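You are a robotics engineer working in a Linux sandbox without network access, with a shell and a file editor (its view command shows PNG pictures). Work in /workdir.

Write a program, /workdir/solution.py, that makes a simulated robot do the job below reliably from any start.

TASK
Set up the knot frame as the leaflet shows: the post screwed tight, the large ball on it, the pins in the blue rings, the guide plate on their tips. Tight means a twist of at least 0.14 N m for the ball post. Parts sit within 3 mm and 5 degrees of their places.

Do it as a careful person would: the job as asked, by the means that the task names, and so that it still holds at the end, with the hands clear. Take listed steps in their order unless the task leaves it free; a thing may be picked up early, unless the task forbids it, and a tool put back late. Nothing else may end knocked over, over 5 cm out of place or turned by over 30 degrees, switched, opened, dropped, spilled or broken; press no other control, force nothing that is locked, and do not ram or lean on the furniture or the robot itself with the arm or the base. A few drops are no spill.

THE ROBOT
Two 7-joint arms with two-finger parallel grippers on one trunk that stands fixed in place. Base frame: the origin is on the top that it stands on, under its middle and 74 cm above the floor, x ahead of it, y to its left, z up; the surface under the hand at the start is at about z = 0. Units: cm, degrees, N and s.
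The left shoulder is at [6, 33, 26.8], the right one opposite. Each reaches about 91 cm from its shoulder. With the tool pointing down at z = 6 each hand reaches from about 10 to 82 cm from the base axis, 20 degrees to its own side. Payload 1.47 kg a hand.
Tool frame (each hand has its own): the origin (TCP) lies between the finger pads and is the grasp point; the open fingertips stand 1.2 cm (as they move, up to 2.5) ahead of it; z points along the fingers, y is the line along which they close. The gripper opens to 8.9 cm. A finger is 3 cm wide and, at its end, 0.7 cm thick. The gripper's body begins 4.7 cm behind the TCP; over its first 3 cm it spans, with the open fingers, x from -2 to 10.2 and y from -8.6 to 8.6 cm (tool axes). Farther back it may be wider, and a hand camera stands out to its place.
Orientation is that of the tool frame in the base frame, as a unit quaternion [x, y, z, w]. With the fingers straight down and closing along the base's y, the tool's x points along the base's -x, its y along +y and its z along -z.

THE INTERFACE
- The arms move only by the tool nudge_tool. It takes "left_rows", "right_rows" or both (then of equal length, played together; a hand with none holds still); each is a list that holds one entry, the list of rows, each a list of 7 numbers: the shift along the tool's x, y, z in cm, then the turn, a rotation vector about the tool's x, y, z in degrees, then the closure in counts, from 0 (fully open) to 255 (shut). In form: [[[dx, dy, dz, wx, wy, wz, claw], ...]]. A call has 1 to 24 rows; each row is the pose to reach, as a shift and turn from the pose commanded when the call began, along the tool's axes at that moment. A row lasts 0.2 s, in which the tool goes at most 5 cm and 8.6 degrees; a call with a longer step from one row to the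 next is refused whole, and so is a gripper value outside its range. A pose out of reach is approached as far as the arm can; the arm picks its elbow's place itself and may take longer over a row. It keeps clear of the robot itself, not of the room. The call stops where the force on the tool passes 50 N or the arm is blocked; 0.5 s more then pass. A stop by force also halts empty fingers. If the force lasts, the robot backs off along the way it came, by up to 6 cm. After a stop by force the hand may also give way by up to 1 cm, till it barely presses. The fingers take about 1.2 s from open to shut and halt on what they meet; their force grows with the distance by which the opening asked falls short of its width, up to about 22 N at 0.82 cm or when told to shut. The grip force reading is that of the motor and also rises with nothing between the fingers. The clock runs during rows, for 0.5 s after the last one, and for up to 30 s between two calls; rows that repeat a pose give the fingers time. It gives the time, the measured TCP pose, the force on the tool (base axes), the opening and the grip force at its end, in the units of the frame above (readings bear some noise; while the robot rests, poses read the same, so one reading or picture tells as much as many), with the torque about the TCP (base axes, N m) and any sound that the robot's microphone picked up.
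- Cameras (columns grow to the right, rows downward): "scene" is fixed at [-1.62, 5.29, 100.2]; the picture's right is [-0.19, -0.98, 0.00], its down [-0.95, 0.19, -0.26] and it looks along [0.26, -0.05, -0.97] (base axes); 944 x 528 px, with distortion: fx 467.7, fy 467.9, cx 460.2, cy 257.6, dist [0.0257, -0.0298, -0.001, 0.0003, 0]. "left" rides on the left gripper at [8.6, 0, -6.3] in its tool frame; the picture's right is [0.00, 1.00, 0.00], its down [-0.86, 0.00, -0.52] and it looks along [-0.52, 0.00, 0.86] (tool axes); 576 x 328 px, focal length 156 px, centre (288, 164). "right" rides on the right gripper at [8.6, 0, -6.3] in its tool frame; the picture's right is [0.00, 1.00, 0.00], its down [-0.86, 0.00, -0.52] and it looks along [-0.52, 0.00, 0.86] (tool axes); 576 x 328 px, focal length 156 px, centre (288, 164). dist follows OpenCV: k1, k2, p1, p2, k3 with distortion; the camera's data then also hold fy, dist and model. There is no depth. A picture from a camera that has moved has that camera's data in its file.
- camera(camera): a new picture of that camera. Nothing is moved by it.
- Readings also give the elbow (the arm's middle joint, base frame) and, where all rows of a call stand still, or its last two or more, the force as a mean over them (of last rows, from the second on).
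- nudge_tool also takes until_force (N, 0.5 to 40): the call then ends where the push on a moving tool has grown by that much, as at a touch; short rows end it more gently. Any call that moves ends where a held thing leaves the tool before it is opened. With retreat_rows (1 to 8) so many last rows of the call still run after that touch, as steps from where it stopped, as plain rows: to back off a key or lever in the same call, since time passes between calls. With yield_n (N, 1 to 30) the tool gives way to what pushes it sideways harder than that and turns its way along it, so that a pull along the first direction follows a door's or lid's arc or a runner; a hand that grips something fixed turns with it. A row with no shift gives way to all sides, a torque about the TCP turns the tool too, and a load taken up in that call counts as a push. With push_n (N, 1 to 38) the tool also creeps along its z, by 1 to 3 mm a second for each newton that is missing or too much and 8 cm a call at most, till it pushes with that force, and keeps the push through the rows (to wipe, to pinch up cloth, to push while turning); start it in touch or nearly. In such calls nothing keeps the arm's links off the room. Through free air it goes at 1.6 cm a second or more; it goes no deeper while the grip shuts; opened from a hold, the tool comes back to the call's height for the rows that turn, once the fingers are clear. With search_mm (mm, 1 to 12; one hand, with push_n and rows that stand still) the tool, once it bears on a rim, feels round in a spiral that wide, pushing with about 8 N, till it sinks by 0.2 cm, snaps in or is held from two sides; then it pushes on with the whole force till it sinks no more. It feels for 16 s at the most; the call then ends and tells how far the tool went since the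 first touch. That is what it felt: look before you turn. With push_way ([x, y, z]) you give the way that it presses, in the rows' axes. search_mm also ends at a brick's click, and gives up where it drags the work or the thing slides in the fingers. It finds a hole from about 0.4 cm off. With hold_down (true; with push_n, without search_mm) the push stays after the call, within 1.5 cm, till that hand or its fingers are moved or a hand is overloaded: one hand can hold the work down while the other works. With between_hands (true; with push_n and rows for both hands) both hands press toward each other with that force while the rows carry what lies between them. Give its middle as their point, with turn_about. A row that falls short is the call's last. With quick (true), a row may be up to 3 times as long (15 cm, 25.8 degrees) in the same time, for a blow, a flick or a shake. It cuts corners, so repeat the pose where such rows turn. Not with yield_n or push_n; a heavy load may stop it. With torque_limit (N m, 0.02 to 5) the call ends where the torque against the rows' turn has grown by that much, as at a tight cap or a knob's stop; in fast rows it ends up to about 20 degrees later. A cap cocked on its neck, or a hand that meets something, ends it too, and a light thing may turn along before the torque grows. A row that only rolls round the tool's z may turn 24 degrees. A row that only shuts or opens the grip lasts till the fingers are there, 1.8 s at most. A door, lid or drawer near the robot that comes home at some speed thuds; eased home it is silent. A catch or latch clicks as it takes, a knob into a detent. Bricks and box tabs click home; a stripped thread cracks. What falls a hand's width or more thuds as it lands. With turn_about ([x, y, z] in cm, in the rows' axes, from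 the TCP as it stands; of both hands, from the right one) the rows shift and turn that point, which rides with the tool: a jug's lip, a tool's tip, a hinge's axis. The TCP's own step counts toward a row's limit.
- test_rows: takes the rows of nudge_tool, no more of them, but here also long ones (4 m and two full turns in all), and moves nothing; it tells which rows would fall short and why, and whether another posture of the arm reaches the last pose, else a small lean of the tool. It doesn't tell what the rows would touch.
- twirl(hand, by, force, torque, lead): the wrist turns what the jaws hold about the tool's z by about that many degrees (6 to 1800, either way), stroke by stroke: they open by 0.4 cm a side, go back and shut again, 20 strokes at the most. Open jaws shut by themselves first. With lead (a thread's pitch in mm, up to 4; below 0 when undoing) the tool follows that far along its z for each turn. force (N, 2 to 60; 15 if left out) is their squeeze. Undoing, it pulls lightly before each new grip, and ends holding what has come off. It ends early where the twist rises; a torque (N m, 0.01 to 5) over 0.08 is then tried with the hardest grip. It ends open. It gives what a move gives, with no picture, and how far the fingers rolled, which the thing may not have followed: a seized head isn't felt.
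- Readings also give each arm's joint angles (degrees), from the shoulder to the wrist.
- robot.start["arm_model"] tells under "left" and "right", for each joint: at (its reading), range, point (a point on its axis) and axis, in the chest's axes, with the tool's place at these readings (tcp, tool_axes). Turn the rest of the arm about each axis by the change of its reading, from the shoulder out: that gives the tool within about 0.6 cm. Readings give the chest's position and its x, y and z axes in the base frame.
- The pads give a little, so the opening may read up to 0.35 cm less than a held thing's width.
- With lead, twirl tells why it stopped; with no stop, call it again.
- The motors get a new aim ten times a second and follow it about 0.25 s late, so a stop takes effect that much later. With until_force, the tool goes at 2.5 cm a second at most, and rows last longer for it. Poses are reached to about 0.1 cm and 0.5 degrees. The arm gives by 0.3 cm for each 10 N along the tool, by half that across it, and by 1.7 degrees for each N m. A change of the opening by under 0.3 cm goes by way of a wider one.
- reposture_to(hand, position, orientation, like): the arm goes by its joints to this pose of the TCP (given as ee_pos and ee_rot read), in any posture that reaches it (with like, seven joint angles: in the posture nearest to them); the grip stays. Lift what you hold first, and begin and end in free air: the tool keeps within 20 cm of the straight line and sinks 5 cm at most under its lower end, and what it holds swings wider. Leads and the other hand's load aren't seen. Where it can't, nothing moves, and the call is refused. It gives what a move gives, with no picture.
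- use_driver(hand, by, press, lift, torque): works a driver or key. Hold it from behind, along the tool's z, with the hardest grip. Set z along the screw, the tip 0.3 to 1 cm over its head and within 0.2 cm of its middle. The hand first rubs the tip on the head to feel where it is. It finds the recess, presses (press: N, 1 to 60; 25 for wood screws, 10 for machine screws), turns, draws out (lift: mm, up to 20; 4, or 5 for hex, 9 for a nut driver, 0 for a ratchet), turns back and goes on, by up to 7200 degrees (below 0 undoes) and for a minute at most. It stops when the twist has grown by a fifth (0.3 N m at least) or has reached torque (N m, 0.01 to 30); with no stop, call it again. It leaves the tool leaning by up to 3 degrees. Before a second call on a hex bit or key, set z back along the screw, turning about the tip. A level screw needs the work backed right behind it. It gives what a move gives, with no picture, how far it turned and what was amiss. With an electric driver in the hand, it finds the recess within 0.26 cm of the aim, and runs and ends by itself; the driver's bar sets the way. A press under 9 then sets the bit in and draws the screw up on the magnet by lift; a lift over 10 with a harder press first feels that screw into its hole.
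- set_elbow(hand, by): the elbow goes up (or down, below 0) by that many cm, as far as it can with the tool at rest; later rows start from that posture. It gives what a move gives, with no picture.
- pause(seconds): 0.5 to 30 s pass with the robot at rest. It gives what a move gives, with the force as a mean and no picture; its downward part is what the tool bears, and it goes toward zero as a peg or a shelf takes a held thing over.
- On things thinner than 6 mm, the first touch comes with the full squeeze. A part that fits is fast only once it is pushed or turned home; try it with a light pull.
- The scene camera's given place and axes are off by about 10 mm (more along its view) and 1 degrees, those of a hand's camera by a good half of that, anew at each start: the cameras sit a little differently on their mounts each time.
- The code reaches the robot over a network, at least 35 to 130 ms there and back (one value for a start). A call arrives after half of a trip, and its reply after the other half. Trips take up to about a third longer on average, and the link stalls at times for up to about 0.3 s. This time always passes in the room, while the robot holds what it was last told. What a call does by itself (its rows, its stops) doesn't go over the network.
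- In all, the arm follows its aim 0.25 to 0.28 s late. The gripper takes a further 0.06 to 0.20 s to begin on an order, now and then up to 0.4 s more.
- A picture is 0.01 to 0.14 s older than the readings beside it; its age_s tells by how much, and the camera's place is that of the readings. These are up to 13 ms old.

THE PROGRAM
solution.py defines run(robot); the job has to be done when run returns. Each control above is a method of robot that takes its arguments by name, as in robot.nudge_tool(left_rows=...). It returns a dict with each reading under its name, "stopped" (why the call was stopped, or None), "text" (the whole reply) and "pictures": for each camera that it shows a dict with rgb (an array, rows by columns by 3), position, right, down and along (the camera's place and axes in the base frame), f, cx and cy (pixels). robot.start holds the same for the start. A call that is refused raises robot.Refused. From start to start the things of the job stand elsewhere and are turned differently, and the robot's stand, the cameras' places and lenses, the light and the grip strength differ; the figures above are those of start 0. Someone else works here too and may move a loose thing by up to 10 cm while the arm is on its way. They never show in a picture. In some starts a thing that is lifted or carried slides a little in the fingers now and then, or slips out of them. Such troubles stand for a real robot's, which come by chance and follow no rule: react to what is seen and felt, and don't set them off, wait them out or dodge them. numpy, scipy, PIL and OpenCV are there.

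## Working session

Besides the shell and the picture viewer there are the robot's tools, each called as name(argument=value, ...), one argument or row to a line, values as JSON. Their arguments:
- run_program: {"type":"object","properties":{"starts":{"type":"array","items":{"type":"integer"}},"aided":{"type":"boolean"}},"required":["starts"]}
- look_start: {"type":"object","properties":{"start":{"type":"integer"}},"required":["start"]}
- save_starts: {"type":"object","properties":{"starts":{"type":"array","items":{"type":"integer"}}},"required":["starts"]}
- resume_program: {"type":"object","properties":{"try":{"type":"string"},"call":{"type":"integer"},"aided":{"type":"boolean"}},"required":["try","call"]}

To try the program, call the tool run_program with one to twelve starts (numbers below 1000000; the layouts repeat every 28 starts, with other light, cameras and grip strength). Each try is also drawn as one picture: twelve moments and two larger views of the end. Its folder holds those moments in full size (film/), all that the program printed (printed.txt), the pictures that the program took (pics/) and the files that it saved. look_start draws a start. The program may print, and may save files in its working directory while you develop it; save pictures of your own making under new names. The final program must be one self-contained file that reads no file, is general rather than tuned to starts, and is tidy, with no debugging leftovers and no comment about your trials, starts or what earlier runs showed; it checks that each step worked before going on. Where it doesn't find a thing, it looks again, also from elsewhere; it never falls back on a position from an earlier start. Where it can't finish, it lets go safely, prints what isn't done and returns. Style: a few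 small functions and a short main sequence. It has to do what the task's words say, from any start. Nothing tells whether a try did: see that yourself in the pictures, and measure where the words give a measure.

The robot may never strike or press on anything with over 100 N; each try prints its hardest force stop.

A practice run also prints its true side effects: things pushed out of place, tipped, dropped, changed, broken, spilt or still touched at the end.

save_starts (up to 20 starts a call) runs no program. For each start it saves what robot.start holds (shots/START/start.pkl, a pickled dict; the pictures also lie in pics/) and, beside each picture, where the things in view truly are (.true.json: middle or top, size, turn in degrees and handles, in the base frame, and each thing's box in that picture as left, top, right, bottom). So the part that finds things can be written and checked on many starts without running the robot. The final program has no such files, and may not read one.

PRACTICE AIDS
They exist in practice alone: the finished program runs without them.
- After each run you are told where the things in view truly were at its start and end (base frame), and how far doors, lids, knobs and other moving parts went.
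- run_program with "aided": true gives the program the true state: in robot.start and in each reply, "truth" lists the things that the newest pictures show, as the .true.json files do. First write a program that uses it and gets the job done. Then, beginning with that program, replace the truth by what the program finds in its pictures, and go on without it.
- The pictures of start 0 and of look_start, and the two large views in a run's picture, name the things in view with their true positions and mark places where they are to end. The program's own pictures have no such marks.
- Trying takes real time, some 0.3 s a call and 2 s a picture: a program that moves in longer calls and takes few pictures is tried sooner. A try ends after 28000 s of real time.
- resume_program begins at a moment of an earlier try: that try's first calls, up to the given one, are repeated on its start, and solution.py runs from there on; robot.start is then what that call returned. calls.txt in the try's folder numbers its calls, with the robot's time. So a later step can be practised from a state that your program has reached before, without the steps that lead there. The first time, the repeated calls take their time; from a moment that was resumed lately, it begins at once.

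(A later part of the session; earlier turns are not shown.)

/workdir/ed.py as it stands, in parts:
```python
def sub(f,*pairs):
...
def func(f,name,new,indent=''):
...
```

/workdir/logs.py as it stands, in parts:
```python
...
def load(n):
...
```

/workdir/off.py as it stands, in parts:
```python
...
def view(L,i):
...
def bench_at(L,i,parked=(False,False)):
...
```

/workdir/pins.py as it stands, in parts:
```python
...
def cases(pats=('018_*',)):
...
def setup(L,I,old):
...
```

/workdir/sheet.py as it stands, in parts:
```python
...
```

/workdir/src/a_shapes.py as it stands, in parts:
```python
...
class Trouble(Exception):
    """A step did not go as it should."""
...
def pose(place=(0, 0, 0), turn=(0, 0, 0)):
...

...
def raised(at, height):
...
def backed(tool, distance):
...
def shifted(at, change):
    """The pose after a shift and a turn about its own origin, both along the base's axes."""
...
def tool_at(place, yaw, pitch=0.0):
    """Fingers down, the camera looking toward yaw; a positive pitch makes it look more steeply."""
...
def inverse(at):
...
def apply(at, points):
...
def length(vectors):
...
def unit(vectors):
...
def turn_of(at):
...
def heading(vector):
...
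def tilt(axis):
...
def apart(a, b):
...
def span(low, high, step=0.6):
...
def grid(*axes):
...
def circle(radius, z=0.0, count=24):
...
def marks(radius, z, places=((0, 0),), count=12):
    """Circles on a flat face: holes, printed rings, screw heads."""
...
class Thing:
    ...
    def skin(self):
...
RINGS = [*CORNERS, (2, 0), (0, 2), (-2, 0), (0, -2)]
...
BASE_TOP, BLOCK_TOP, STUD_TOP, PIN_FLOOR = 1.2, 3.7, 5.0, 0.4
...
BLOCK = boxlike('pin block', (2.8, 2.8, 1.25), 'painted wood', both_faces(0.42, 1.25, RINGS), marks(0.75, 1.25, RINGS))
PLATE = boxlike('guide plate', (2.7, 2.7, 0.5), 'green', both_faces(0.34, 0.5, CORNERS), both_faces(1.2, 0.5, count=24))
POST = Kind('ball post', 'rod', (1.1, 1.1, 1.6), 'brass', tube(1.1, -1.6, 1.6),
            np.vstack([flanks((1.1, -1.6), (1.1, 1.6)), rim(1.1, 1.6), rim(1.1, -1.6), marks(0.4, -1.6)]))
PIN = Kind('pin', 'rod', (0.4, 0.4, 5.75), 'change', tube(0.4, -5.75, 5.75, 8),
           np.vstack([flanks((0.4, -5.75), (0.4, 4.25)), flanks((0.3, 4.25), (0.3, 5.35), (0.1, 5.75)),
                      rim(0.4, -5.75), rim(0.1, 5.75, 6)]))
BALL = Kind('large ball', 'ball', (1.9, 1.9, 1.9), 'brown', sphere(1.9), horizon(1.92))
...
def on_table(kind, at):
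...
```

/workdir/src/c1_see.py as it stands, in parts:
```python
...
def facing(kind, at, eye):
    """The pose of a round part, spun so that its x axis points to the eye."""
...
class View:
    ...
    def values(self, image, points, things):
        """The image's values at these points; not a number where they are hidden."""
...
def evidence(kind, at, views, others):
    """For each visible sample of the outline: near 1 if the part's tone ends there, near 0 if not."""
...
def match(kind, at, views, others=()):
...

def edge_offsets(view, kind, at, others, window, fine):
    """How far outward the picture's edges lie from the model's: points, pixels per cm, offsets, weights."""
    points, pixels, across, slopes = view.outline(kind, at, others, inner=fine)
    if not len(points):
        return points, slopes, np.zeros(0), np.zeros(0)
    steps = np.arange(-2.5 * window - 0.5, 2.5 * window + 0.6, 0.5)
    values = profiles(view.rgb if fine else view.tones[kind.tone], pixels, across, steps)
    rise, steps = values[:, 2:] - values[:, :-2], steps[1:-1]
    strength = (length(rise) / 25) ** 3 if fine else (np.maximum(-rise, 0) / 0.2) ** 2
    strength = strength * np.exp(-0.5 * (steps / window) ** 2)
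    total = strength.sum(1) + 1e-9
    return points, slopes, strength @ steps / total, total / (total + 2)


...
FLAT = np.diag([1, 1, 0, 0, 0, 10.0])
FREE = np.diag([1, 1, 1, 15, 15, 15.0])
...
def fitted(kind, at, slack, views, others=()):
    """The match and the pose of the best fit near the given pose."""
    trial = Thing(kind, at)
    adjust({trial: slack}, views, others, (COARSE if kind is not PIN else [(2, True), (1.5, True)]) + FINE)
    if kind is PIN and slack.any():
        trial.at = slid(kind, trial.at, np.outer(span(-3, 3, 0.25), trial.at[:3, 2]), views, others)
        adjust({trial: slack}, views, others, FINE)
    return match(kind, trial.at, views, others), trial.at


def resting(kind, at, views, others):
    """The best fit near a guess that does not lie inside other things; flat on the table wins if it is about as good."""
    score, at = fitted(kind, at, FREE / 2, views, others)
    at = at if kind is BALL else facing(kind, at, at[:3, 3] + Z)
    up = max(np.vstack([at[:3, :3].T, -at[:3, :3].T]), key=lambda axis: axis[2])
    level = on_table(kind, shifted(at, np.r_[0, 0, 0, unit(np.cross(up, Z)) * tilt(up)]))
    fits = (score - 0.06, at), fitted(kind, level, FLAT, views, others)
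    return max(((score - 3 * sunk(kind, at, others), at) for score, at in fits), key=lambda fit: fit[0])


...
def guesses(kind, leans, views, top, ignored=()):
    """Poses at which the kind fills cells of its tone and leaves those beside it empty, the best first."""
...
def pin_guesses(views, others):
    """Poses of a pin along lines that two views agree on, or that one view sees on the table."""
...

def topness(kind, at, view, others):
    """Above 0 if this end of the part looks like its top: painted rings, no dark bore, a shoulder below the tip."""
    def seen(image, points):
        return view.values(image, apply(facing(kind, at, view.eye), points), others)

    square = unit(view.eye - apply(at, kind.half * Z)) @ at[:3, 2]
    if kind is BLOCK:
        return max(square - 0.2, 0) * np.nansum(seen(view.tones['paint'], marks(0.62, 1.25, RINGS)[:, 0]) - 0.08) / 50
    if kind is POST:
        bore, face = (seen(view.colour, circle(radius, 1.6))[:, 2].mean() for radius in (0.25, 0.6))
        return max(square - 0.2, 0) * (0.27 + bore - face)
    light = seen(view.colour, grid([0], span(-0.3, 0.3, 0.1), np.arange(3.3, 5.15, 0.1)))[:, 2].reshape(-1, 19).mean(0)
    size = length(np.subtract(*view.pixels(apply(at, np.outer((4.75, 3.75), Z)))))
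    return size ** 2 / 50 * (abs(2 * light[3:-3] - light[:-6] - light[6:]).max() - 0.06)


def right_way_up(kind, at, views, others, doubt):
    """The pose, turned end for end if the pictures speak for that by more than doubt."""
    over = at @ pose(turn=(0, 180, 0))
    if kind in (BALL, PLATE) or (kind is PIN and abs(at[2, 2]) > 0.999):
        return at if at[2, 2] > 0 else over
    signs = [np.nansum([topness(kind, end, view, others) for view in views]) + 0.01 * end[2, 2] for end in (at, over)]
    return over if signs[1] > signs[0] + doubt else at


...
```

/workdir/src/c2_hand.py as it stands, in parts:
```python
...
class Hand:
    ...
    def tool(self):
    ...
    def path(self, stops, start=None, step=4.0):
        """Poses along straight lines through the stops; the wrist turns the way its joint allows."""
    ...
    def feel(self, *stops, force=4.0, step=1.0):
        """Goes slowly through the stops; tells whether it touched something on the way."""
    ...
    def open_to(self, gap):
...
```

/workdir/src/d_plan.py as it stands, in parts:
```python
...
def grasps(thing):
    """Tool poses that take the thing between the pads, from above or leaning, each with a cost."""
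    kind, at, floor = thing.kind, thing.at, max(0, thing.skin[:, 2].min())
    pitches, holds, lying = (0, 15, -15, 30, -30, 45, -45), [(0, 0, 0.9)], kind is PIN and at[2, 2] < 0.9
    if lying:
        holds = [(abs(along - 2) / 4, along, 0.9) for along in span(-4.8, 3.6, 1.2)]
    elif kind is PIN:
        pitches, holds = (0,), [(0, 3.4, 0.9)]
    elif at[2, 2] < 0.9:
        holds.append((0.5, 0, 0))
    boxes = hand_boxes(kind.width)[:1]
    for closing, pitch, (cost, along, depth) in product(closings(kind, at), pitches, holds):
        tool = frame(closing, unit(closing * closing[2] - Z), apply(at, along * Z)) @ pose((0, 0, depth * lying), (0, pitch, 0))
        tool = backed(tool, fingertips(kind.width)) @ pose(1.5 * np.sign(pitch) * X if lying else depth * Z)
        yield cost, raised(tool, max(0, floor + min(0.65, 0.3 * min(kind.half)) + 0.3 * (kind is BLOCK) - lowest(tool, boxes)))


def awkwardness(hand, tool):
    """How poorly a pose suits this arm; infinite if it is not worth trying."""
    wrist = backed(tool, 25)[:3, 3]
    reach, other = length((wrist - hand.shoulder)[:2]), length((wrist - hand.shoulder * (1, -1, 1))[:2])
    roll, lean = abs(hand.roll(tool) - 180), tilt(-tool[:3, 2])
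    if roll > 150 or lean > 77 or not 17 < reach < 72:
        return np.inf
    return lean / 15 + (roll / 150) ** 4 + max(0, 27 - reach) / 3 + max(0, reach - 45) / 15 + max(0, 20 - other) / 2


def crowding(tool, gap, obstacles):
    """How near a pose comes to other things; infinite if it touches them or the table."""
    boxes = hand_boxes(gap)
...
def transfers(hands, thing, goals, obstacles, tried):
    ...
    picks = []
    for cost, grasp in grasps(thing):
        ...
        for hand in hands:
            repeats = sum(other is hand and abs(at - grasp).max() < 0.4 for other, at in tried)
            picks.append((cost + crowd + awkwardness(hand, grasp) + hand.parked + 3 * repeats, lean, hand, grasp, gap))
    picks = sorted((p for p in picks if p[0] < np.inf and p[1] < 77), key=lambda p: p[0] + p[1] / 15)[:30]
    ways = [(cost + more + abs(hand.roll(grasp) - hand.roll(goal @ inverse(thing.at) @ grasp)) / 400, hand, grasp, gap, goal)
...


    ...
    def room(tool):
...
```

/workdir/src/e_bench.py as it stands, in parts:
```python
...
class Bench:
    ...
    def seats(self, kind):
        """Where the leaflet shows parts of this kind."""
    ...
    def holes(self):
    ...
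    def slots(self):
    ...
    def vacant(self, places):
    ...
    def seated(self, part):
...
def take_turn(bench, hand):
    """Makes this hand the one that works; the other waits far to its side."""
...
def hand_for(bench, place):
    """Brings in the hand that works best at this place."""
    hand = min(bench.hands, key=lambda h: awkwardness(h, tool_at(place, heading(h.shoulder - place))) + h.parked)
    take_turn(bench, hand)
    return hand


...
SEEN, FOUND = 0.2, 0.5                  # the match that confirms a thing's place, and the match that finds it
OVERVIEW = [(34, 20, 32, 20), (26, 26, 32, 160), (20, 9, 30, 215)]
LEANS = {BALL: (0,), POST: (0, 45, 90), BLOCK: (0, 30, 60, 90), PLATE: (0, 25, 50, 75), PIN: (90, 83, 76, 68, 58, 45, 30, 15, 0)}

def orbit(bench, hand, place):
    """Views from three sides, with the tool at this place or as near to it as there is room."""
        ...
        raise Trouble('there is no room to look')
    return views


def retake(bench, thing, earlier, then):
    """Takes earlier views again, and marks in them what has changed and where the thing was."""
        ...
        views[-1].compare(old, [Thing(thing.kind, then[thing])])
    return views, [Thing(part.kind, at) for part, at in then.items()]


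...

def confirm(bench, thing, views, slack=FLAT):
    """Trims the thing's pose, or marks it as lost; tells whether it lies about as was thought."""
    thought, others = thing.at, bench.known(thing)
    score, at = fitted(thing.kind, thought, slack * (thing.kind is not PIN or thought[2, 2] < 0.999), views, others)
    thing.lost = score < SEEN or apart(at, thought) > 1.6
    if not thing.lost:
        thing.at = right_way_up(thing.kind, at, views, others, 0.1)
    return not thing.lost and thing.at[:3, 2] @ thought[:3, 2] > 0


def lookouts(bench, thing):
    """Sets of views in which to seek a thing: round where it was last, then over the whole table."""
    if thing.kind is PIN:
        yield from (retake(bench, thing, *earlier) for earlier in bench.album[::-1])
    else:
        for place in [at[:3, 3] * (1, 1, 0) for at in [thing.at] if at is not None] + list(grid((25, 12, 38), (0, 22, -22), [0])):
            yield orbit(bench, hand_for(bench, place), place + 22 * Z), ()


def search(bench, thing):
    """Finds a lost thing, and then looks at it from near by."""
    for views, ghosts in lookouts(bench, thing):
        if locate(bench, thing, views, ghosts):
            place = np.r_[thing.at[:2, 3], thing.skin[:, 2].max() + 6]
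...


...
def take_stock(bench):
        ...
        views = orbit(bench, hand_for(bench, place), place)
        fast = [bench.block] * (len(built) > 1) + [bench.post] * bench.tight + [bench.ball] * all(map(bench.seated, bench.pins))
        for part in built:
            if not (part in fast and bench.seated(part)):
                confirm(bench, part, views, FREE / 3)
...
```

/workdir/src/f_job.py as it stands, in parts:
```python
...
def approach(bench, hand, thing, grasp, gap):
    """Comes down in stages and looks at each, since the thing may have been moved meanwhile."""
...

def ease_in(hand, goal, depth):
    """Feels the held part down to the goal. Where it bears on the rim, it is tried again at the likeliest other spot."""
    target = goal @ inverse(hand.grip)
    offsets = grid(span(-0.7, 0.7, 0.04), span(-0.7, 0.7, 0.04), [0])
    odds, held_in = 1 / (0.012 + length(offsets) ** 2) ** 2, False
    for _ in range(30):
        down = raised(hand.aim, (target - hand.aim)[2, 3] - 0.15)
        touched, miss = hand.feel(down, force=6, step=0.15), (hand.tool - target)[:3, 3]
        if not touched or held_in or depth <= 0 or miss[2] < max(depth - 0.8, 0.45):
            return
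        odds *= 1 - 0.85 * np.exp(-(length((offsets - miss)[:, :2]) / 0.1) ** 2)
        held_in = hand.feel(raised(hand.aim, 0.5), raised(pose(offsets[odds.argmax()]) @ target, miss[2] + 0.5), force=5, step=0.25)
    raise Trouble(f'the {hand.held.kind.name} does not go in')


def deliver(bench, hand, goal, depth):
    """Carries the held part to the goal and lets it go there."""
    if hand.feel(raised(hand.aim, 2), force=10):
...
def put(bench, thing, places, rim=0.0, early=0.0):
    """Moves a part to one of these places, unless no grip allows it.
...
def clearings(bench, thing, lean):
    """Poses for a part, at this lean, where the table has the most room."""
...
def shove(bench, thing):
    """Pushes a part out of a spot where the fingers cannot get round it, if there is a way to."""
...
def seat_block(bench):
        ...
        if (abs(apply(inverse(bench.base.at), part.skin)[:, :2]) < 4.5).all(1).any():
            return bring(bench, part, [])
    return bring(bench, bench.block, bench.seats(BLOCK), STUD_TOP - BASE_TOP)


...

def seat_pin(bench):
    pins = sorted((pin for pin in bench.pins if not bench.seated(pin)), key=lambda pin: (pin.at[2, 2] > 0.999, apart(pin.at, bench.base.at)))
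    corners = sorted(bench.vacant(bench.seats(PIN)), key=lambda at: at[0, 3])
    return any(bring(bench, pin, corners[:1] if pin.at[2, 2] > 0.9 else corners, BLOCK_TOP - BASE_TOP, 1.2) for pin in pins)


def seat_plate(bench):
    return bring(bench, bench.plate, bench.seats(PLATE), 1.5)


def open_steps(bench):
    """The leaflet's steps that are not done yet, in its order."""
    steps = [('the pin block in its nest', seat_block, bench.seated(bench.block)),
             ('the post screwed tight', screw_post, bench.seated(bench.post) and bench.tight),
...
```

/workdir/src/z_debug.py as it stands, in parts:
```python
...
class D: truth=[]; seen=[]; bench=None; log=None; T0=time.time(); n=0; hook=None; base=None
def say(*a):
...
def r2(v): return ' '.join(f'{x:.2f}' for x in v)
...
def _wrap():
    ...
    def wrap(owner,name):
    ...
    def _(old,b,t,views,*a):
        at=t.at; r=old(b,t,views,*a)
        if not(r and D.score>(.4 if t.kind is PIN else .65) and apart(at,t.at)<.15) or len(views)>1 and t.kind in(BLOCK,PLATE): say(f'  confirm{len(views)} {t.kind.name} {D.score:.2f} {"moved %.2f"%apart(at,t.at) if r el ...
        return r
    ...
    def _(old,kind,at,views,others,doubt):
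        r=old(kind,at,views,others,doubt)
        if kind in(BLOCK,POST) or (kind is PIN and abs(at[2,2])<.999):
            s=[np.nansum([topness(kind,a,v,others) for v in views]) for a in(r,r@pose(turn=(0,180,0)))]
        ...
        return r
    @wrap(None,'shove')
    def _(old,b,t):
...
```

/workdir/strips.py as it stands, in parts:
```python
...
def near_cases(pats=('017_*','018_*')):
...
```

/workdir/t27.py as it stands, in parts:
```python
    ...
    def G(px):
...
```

```bash
cd /workdir && cat > t30.py <<'E'
import off
from strips import *
C=list(near_cases()); rng=np.random.default_rng(0)
SG=[1,1,-1,1,1,1,-1,-1,-1,1,1,1,1,-1]
T=np.arange(-80,81)/10; U=np.arange(-8,9)/10
out=[]
for (n,I,V,known,a,t),sg in zip(C,SG):
    if len(V)<2: continue
    for k in range(4):
        s=shifted(a,np.r_[rng.normal(0,.2,3),rng.normal(0,1.5,3)])@pose((0,0,rng.normal(0,1)))
        sc,f=resting(PIN,s,V,known)
        if sg*(f[:3,2]@a[:3,2])<0: f=f@pose(turn=(0,180,0))
        off_=(t['centre']-f[:3,3])@f[:3,2]; f=f@pose((0,0,off_))
        out.append((off_,[v.values(v.colour,apply(facing(PIN,f,v.eye),grid([.15],U,T)),known).reshape(len(U),len(T),3) for v in V]))
pickle.dump(out,open('v/t30.pkl','wb'))
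rows=[]
for o,S in out[::4]:
    im=np.full((110,161*3*3,3),255,np.uint8)
    for j,c in enumerate(S):
        im[:51,j*483:(j+1)*483]=cv2.resize(np.nan_to_num(np.clip(128+150*c[...,2],0,255)).astype(np.uint8),(483,51))[...,None]
        cur=length(c[2:]+c[:-2]-2*c[1:-1])[3:-3].mean(0); cur=np.nan_to_num(cur/np.nanmedian(cur[40:120]))
        cv2.polylines(im,[np.c_[j*483+3*np.arange(161),109-np.clip(cur,0,1.9)*30].astype(np.int32)],0,(255,0,0))
        for x in(22.5,122.5,137.5): im[51:,int(j*483+3*x)]=(0,200,0)
    rows.append(im)
cv2.imwrite('v/a.png',np.vstack(rows))
E
time python3 t30.py
```

```text
real	0m22.177s
user	0m21.408s
sys	0m0.928s
```

View /workdir/v/a.png

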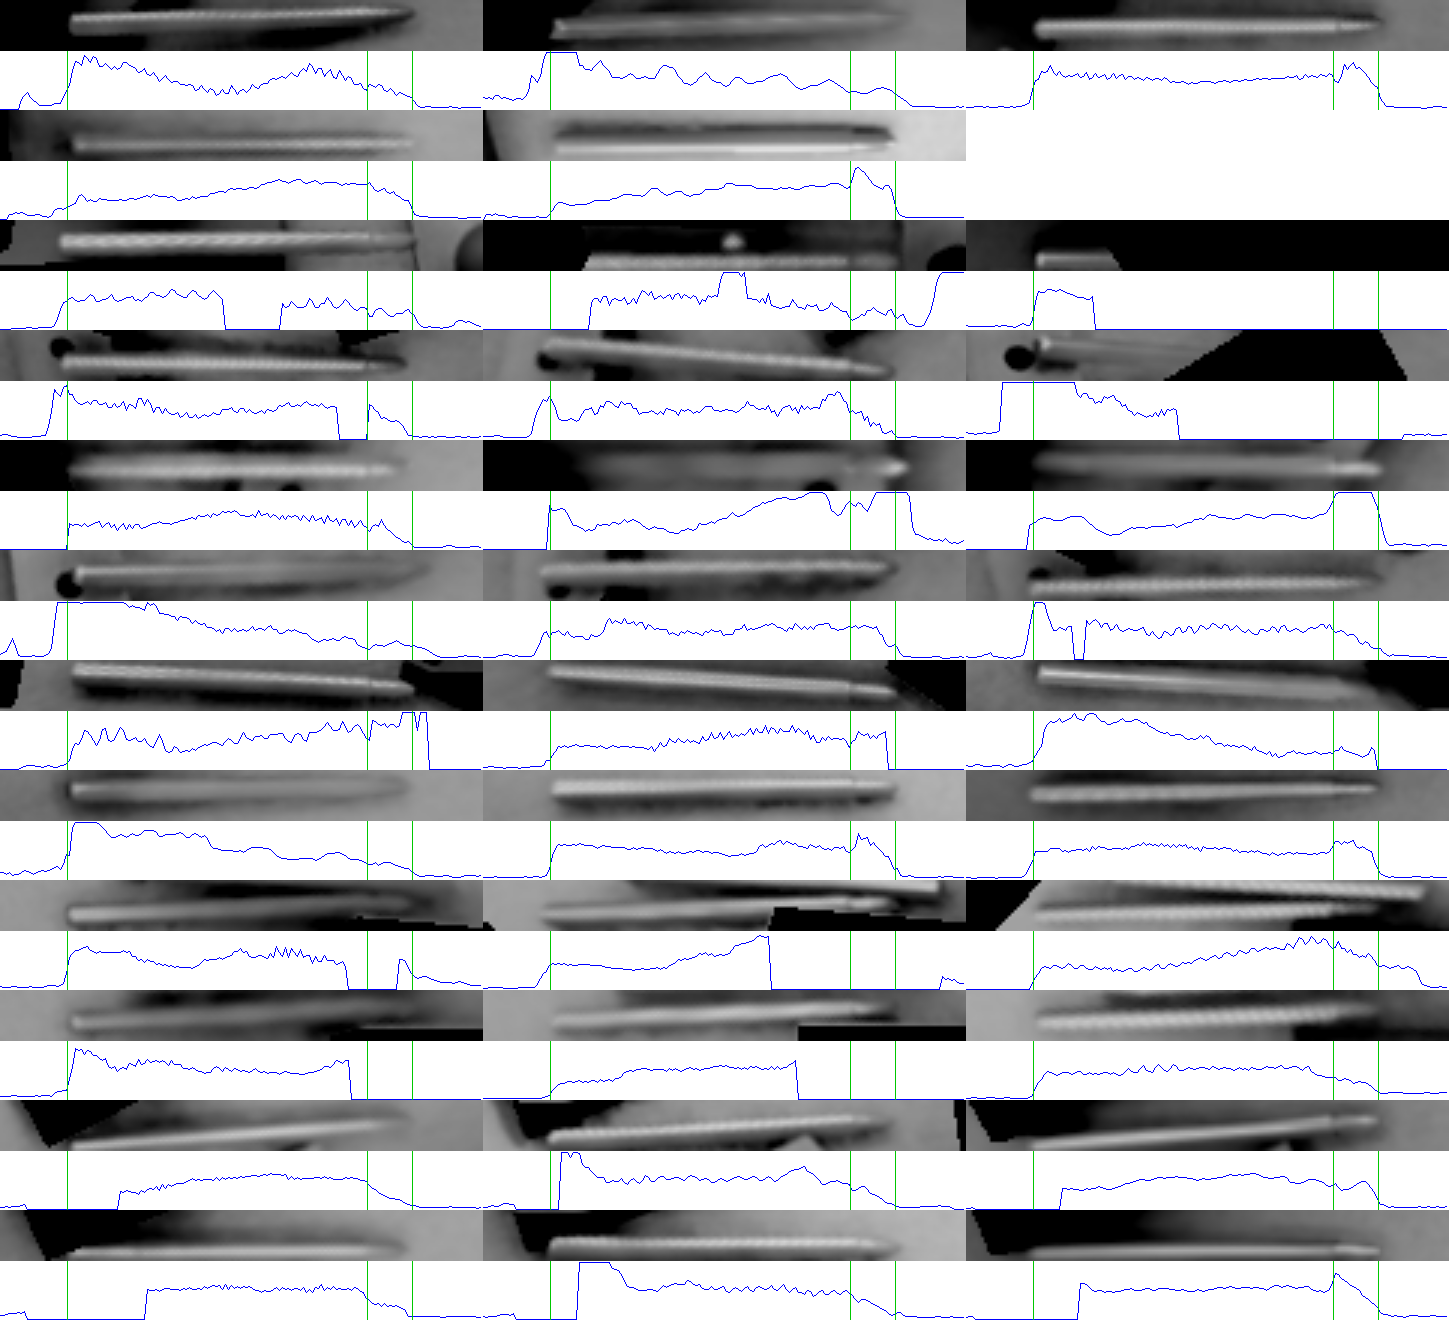

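```bash
cd /workdir
cat > t31.py <<'E'
from off import *
import glob,os,pickle
R=[]
for d in sorted(glob.glob('runs/019_*')+glob.glob('runs/018_start[17]*')):
    L=load(os.path.basename(d)); G=[];cur=[]
    for e in L:
        if e['tag'].endswith(('next_step take_stock orbit','retake')):
            if cur and (e['i']!=cur[-1]+1 or len(cur)==3): G.append(cur); cur=[]
            cur.append(e['i'])
    G.append(cur); n=0
    for I in G:
        b=bench_at(L,I[0])
        if not b.seated(b.ball) or len(I)<3: continue
        n+=1
        if n>9: break
        V=[view(L,i) for i in I]; tr=[t for i in I for t in L[i]['truth'] if t['name']=='frame pin']
        for nm,spots in(('hole',b.holes()),('slot',b.slots())):
            for at in spots:
                true=any(length(at[:3,3]-t['centre'])<.5 for t in tr); oth=[k for k in b.known() if not(k.kind is PIN and apart(k.at,at)<1)]
                ev=[evidence(PIN,at,[v],oth) for v in V]
                R.append((nm,'far' if L[I[0]]['tool'][2,3]>28 else 'plate' if b.seated(b.plate) else 'near',true,match(PIN,at,V,oth),[(np.sum(e),len(e)) for e in ev],d[5:],I[0]))
pickle.dump(R,open('v/t31.pkl','wb'))
E
time python3 t31.py; cat > t32.py <<'E'
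import pickle,numpy as np
np.set_printoptions(suppress=True,precision=2,linewidth=200)
R=pickle.load(open('v/t31.pkl','rb'))
for nm in('hole','slot'):
  for w in('near','plate','far'):
    for t in(True,False):
        r=[x for x in R if x[:3]==(nm,w,t)]
        if r: print(nm,w,t,len(r),np.percentile([x[3] for x in r],[0,2,10,50,90,98,100]),'median view',np.percentile([np.median([s/(n+3) for s,n in x[4]]) for x in r],[0,2,10,50,90,98,100]),'n',np.median([sum(n for s,n in x[4]) for x in r]))
E
python3 t32.py
```

```text
hole near True 111 [0.9  0.91 0.92 0.95 0.97 0.97 0.97] median view [0.83 0.84 0.87 0.91 0.93 0.94 0.94] n 132.0
hole near False 425 [0.   0.   0.02 0.2  0.4  0.51 0.66] median view [0.   0.   0.   0.17 0.39 0.51 0.64] n 109.0
hole plate True 36 [0.75 0.75 0.79 0.87 0.93 0.95 0.95] median view [0.46 0.6  0.73 0.82 0.88 0.9  0.92] n 89.5
hole plate False 36 [0.   0.   0.   0.03 0.31 0.35 0.36] median view [0.   0.   0.   0.   0.25 0.35 0.36] n 54.0
slot near True 140 [0.   0.   0.23 0.71 0.82 0.84 0.85] median view [0.   0.   0.   0.25 0.77 0.81 0.82] n 64.5
slot near False 128 [0.   0.   0.   0.04 0.1  0.29 0.4 ] median view [0.   0.   0.   0.   0.09 0.16 0.24] n 182.0
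slot plate False 36 [0.   0.   0.   0.04 0.16 0.43 0.55] median view [0.   0.   0.   0.   0.08 0.16 0.17] n 126.0
real	0m17.463s
user	0m16.688s
sys	0m0.667s
```

```bash
cd /workdir && python3 - <<'E'
from ed import *
# seeing
func('c1_see','topness','''
def topness(kind, at, view, others):
    """Above 0 if this end of the part looks like its top: painted rings on the block, no dark bore in the post."""
    def seen(image, points):
        return view.values(image, apply(at, points), others)

    square = max(unit(view.eye - apply(at, kind.half * Z)) @ at[:3, 2] - 0.2, 0)
    if kind is BLOCK:
        return square * np.nansum(seen(view.tones['paint'], marks(0.62, 1.25, RINGS)[:, 0]) - 0.08) / 50
    bore, face = (seen(view.colour, circle(radius, 1.6))[:, 2].mean() for radius in (0.25, 0.6))
    return square * (0.27 + bore - face)
''')
sub('c1_see',"    if kind in (BALL, PLATE) or (kind is PIN and abs(at[2, 2]) > 0.999):\n","    if kind not in (BLOCK, POST):\n",
"    if kind is PIN and slack.any():\n","    if kind is PIN and len(views) > 1:\n",
"""    score, at = fitted(kind, at, FREE / 2, views, others)
    at = at if kind is BALL else facing(kind, at, at[:3, 3] + Z)
""","""    score, at = fitted(kind, at, FREE / 2, views, others)
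    at = max(at, on_table(kind, at), key=lambda at: at[2, 3])
    at = at if kind is BALL else facing(kind, at, at[:3, 3] + Z)
""",
"    fits = (score - 0.06, at), fitted(","    fits = (match(kind, at, views, others) - 0.06, at), fitted(",
"    score, at = fitted(kind, at, FREE / 2, views, others)\n","    at = fitted(kind, at, FREE / 2, views, others)[1]\n",
"def edge_offsets(",'''def shows_pin(at, views, others):
    """Whether two of the views show a pin at this pose. A single one may show any grey bar there."""
    return sorted(match(PIN, at, [view], others) for view in views)[-2:][0] > 0.72


def edge_offsets(''')
sub('e_bench',", PLATE: (0, 25, 50, 75), PIN: (90, 83, 76, 68, 58, 45, 30, 15, 0)}",", PLATE: (0, 25, 50, 75)}",
"    return views, [Thing(part.kind, at) for part, at in then.items()]\n","    return views\n")
func('e_bench','locate','''
def locate(bench, thing, views, leans=None):
    """Takes the best fit in these views as the thing's pose, if it is good enough."""
    kind, known, taken = thing.kind, bench.known(thing), cKDTree(bench.obstacles(thing))
    if kind is PIN:
        starts = pin_guesses(views, known) if 'change' in views[0].tones else []
    else:
        starts = guesses(kind, leans or LEANS[kind], views, 14, bench.known(thing, bench.base, bench.block))
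    fits = [resting(kind, at, views, known) for at in starts + [thing.at] * (thing.at is not None)]
    fits = [(score, at) for score, at in fits if np.median(taken.query(apply(at, kind.skin[::3]))[0]) > 0.3]
    if kind is PIN:
        fits += [(match(PIN, at, views, known) + 0.03, at) for at in bench.vacant(bench.slots() + bench.holes())]
        fits = [(score, at) for score, at in fits if shows_pin(at, views, known)]
    score, at = max(fits, key=lambda fit: fit[0], default=(0, None))
    if score > FOUND:
        thing.at, thing.lost = right_way_up(kind, at, views, known, 0), False
    return score > FOUND
''')
func('e_bench','confirm','''
def confirm(bench, thing, views, slack=FLAT):
    """Trims the thing's pose, or marks it as lost; tells whether it lies about as was thought."""
    thought, others = thing.at, bench.known(thing)
    if thing.kind is PIN and thought[2, 2] > 0.999:
        thing.lost = not shows_pin(thought, views, others) if len(views) > 1 else match(PIN, thought, views, others) < SEEN
        return not thing.lost
    score, at = fitted(thing.kind, thought, slack, views, others)
    thing.lost = score < SEEN or apart(at, thought) > 1.6
    if not thing.lost:
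        thing.at = at if thing.kind is PIN else right_way_up(thing.kind, at, views, others, 0.1)
    return not thing.lost and thing.at[:3, 2] @ thought[:3, 2] > 0
''')
func('e_bench','lookouts','''
def lookouts(bench, thing):
    """Sets of views in which to seek a thing: round where it was last, then over the whole table."""
    places = [at[:3, 3] * (1, 1, 0) for at in [thing.at] if at is not None]
    if thing.kind is PIN:
        yield from (retake(bench, thing, *earlier) for earlier in bench.album[::-1])
    for place in places + list(grid((25, 12, 38), (0, 22, -22), [0])):
        yield orbit(bench, hand_for(bench, place), place + 22 * Z)
''')
sub('e_bench',"""    for views, ghosts in lookouts(bench, thing):
        if locate(bench, thing, views, ghosts):""","""    for views in lookouts(bench, thing):
        if locate(bench, thing, views):""",
"""        fast = [bench.block] * (len(built) > 1) + [bench.post] * bench.tight + [bench.ball] * all(map(bench.seated, bench.pins))
""","""        fast = [bench.block] * (len(built) > 1) + [bench.post] * bench.tight
        fast += [bench.ball, *bench.pins] * (bench.plate in built)
""")
# planning
sub('d_plan',"holds = [(abs(along - 2) / 4, along, 0.9) for along in span(-4.8, 3.6, 1.2)]","holds = [(abs(along - 2) / 4, along, 0.9) for along in span(-4.8, 4.8, 1.2)]",
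"        yield cost, raised(","        yield cost + lying * abs(pitch) / 5, raised(",
"lean > 77 or not","lean > 91 or not","p[1] < 77)","p[1] < 91)")
func('d_plan','awkwardness','''
def awkwardness(hand, tool):
    """How poorly a pose suits this arm; infinite if it is not worth trying."""
    wrist = backed(tool, 25)[:3, 3]
    reach, other = length((wrist - hand.shoulder)[:2]), length((wrist - hand.shoulder * (1, -1, 1))[:2])
    roll, lean = abs(hand.roll(tool) - 180), tilt(-tool[:3, 2])
    if roll > 150 or lean > 91 or not 17 < reach < 72:
        return np.inf
    mast = length(np.linspace(hand.shoulder, wrist, 20)[:, :2]).min()
    near = max(0, 27 - reach) / 3 + max(0, 20 - other) / 2 + max(0, 11 - mast) / 1.5
    return lean / 15 + (roll / 150) ** 4 + max(0, reach - 45) / 15 + near
''')
sub('d_plan',"repeats = sum(other is hand and abs(at - grasp).max() < 0.4 for other, at in tried)",
"repeats = sum(1 + 2 * (abs(at - grasp).max() < 0.4) for other, at in tried if other is hand and apart(at, grasp) < 2)",
"hand.parked + 3 * repeats","hand.parked + repeats")
# job
func('f_job','ease_in','''
def ease_in(hand, goal, depth):
    """Feels the held part down to the goal. Where it bears on the rim, it is tried again at the likeliest other spot."""
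    target = goal @ inverse(hand.grip)
    offsets = grid(span(-0.5, 0.5, 0.04), span(-0.5, 0.5, 0.04), [0])
    odds, held_in = 1 / (0.012 + length(offsets) ** 2) ** 2, False
    for _ in range(25):
        down = raised(hand.aim, (target - hand.aim)[2, 3] - 0.15)
        touched, miss = hand.feel(down, force=6, step=0.15), (hand.tool - target)[:3, 3]
        if not touched or held_in or depth <= 0 or miss[2] < max(depth - 0.8, 0.45):
            return
        odds *= 1 - 0.85 * np.exp(-(length((offsets - miss)[:, :2]) / 0.1) ** 2)
        over = raised(hand.aim, 0.5)
        held_in = hand.feel(over, over @ pose(0.6 * Y), force=5, step=0.2)
        hand.feel(over if held_in else raised(pose(offsets[odds.argmax()]) @ target, miss[2] + 0.5))
    raise Trouble(f'the {hand.held.kind.name} does not go in')
''')
func('f_job','bring','''
def clear_away(bench, thing):
    """Moves a part to where it is easier to take: stood up if it can be, else laid down, else as it is."""
    leans = [pose()] * (thing.kind is not PIN) + [pose(turn=(0, 90, 0)), pose(turn=turn_of(thing.at))]
    thing.lost = (any(put(bench, thing, clearings(bench, thing, lean), early=early) for lean in leans for early in (0.3, 1.5))
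                  or shove(bench, thing))
    return thing.lost


def bring(bench, thing, places, rim=0.0, early=0.0):
    return put(bench, thing, places, rim, early) or clear_away(bench, thing)


def feel_for_tip(bench, pin):
    """Pinches a pin that lies flat ever farther from one end; the first width tells which end it is. False if there is no room."""
    obstacles, ways = bench.obstacles(pin), []
    for hand, end, turn in product(bench.hands, (pin.at, pin.at @ pose(turn=(0, 180, 0))), (0, 180)):
        tools = [tool_at(apply(end, along * Z) + 2.2 * Z, heading(end[:3, 2]) + turn) for along in span(5.1, 8.1, 0.6)[::-1]]
        ways.append((awkwardness(hand, tools[0]) + hand.parked + max(crowding(tool, 2.4, obstacles) for tool in tools), hand, end, tools))
    cost, hand, end, tools = min(ways, key=lambda way: way[0])
    if cost > 6 or abs(pin.at[2, 2]) > 0.01:
        return False
    take_turn(bench, hand)
    pin.at = end
    approach(bench, hand, pin, tools[0], 2.4)
    for _ in tools:
        hand.open_to(0)
        width = hand.gap
        hand.open_to(2.4)
        if width > 0.15:
            pin.at = pin.at @ pose(turn=(0, 180 * (width > 0.7), 0))
            return True
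        hand.feel(pose(-0.6 * end[:3, 2]) @ hand.aim)
    pin.lost = True
    raise Trouble('the pin is not where it was seen')
''')
sub('f_job',"            return bring(bench, part, [])","            return clear_away(bench, part)")
func('f_job','seat_pin','''
def seat_pin(bench):
    pins = sorted((pin for pin in bench.pins if not bench.seated(pin)), key=lambda pin: (pin.at[2, 2] > 0.999, apart(pin.at, bench.base.at)))
    corners, rim = sorted(bench.vacant(bench.seats(PIN)), key=lambda at: at[0, 3]), BLOCK_TOP - BASE_TOP
    for pin in pins:
        if pin.at[2, 2] > 0.9:
            placed = put(bench, pin, corners[:1], rim, 1.2)
        else:
            placed = feel_for_tip(bench, pin) and (put(bench, pin, corners, rim, 1.2) or put(bench, pin, bench.vacant(bench.slots()), 1.8, 0.5))
        if placed or clear_away(bench, pin):
            return True
    return False
''')
sub('z_debug',"if kind in(BLOCK,POST) or (kind is PIN and abs(at[2,2])<.999):","if kind in(BLOCK,POST):",
"    @wrap(None,'shove')","""    @wrap(None,'feel_for_tip')
    def _(old,b,t):
        r=old(b,t); say('  felt',r,'head %.0f'%heading(t.at[:3,2])); return r
    @wrap(Hand,'open_to')
    def _(old,s,g):
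        old(s,g)
        if g==0 and any(f.name=='feel_for_tip' for f in traceback.extract_stack()): say('    pinch',s.gap,r2(s.tool[:3,3]))
    @wrap(None,'shove')""",
"at=t.at; r=old(b,t,views,*a)","at=t.at; r=old(b,t,views,*a)\n        if t.kind is PIN and at[2,2]>.999: D.score=match(PIN,at,views,b.known(t))+.15")
E
cat > t26.py <<'E'
from pins import *
for n,L,I,old,tr in cases():
    b,pin,V,gh=setup(L,I,old); r=locate(b,pin,V); t=min(tr,key=lambda t:length(pin.at[:3,3]-t['centre']))
    print(n,I,r,(pin.at[:3,3]-t['centre']).round(1) if r else '',round(tilt(pin.at[:3,2])),t['tilt'])
E
time python3 t26.py 2>&1
```

```text
018_start13 [68, 69, 70] True [ 0.  -0.2 -0.1] 88 90
018_start13 [88, 89, 90] True [ 0.  -0.3  0.3] 75 104
018_start13 [108, 109, 110] True [0.2 0.5 0.4] 64 68
018_start13 [114, 115, 116] True [0.4 0.9 1. ] 57 68
018_start13 [120, 121, 122] False  0 68
018_start13 [171, 172, 173] True [-0.1  0.   0. ] 77 104
018_start13 [177, 178, 179] True [0.3 0.7 1.4] 52 68
018_start13 [183, 184, 185] True [0.9 0.9 0.1] 77 104
018_start5 [626, 627, 628] True [ 0.   0.1 -0.1] 90 90
018_start5 [629, 630, 631] True [ 0.4 -1.8  2.8] 0 90
018_start5 [635, 636, 637] True [1.7 8.  7.2] 28 90
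018_start5 [647, 648, 649] True [ 0.1 -0.1  0. ] 90 90
018_start5 [710, 711, 712] True [ 0.1 -0.1  0. ] 90 90
018_start7 [76, 77, 78] True [-0.1  0.   0. ] 90 90
018_start7 [90, 91, 92] True [ 0.3 -0.2  0. ] 90 90
018_start7 [140, 141, 142] True [-0. -0.  0.] 90 90
018_start7 [146, 147, 148] True [0.  3.  4.6] 33 90
018_start9 [60, 61, 62] True [-0.  0.  0.] 90 90
real	1m6.654s
user	1m4.193s
sys	0m1.189s
```

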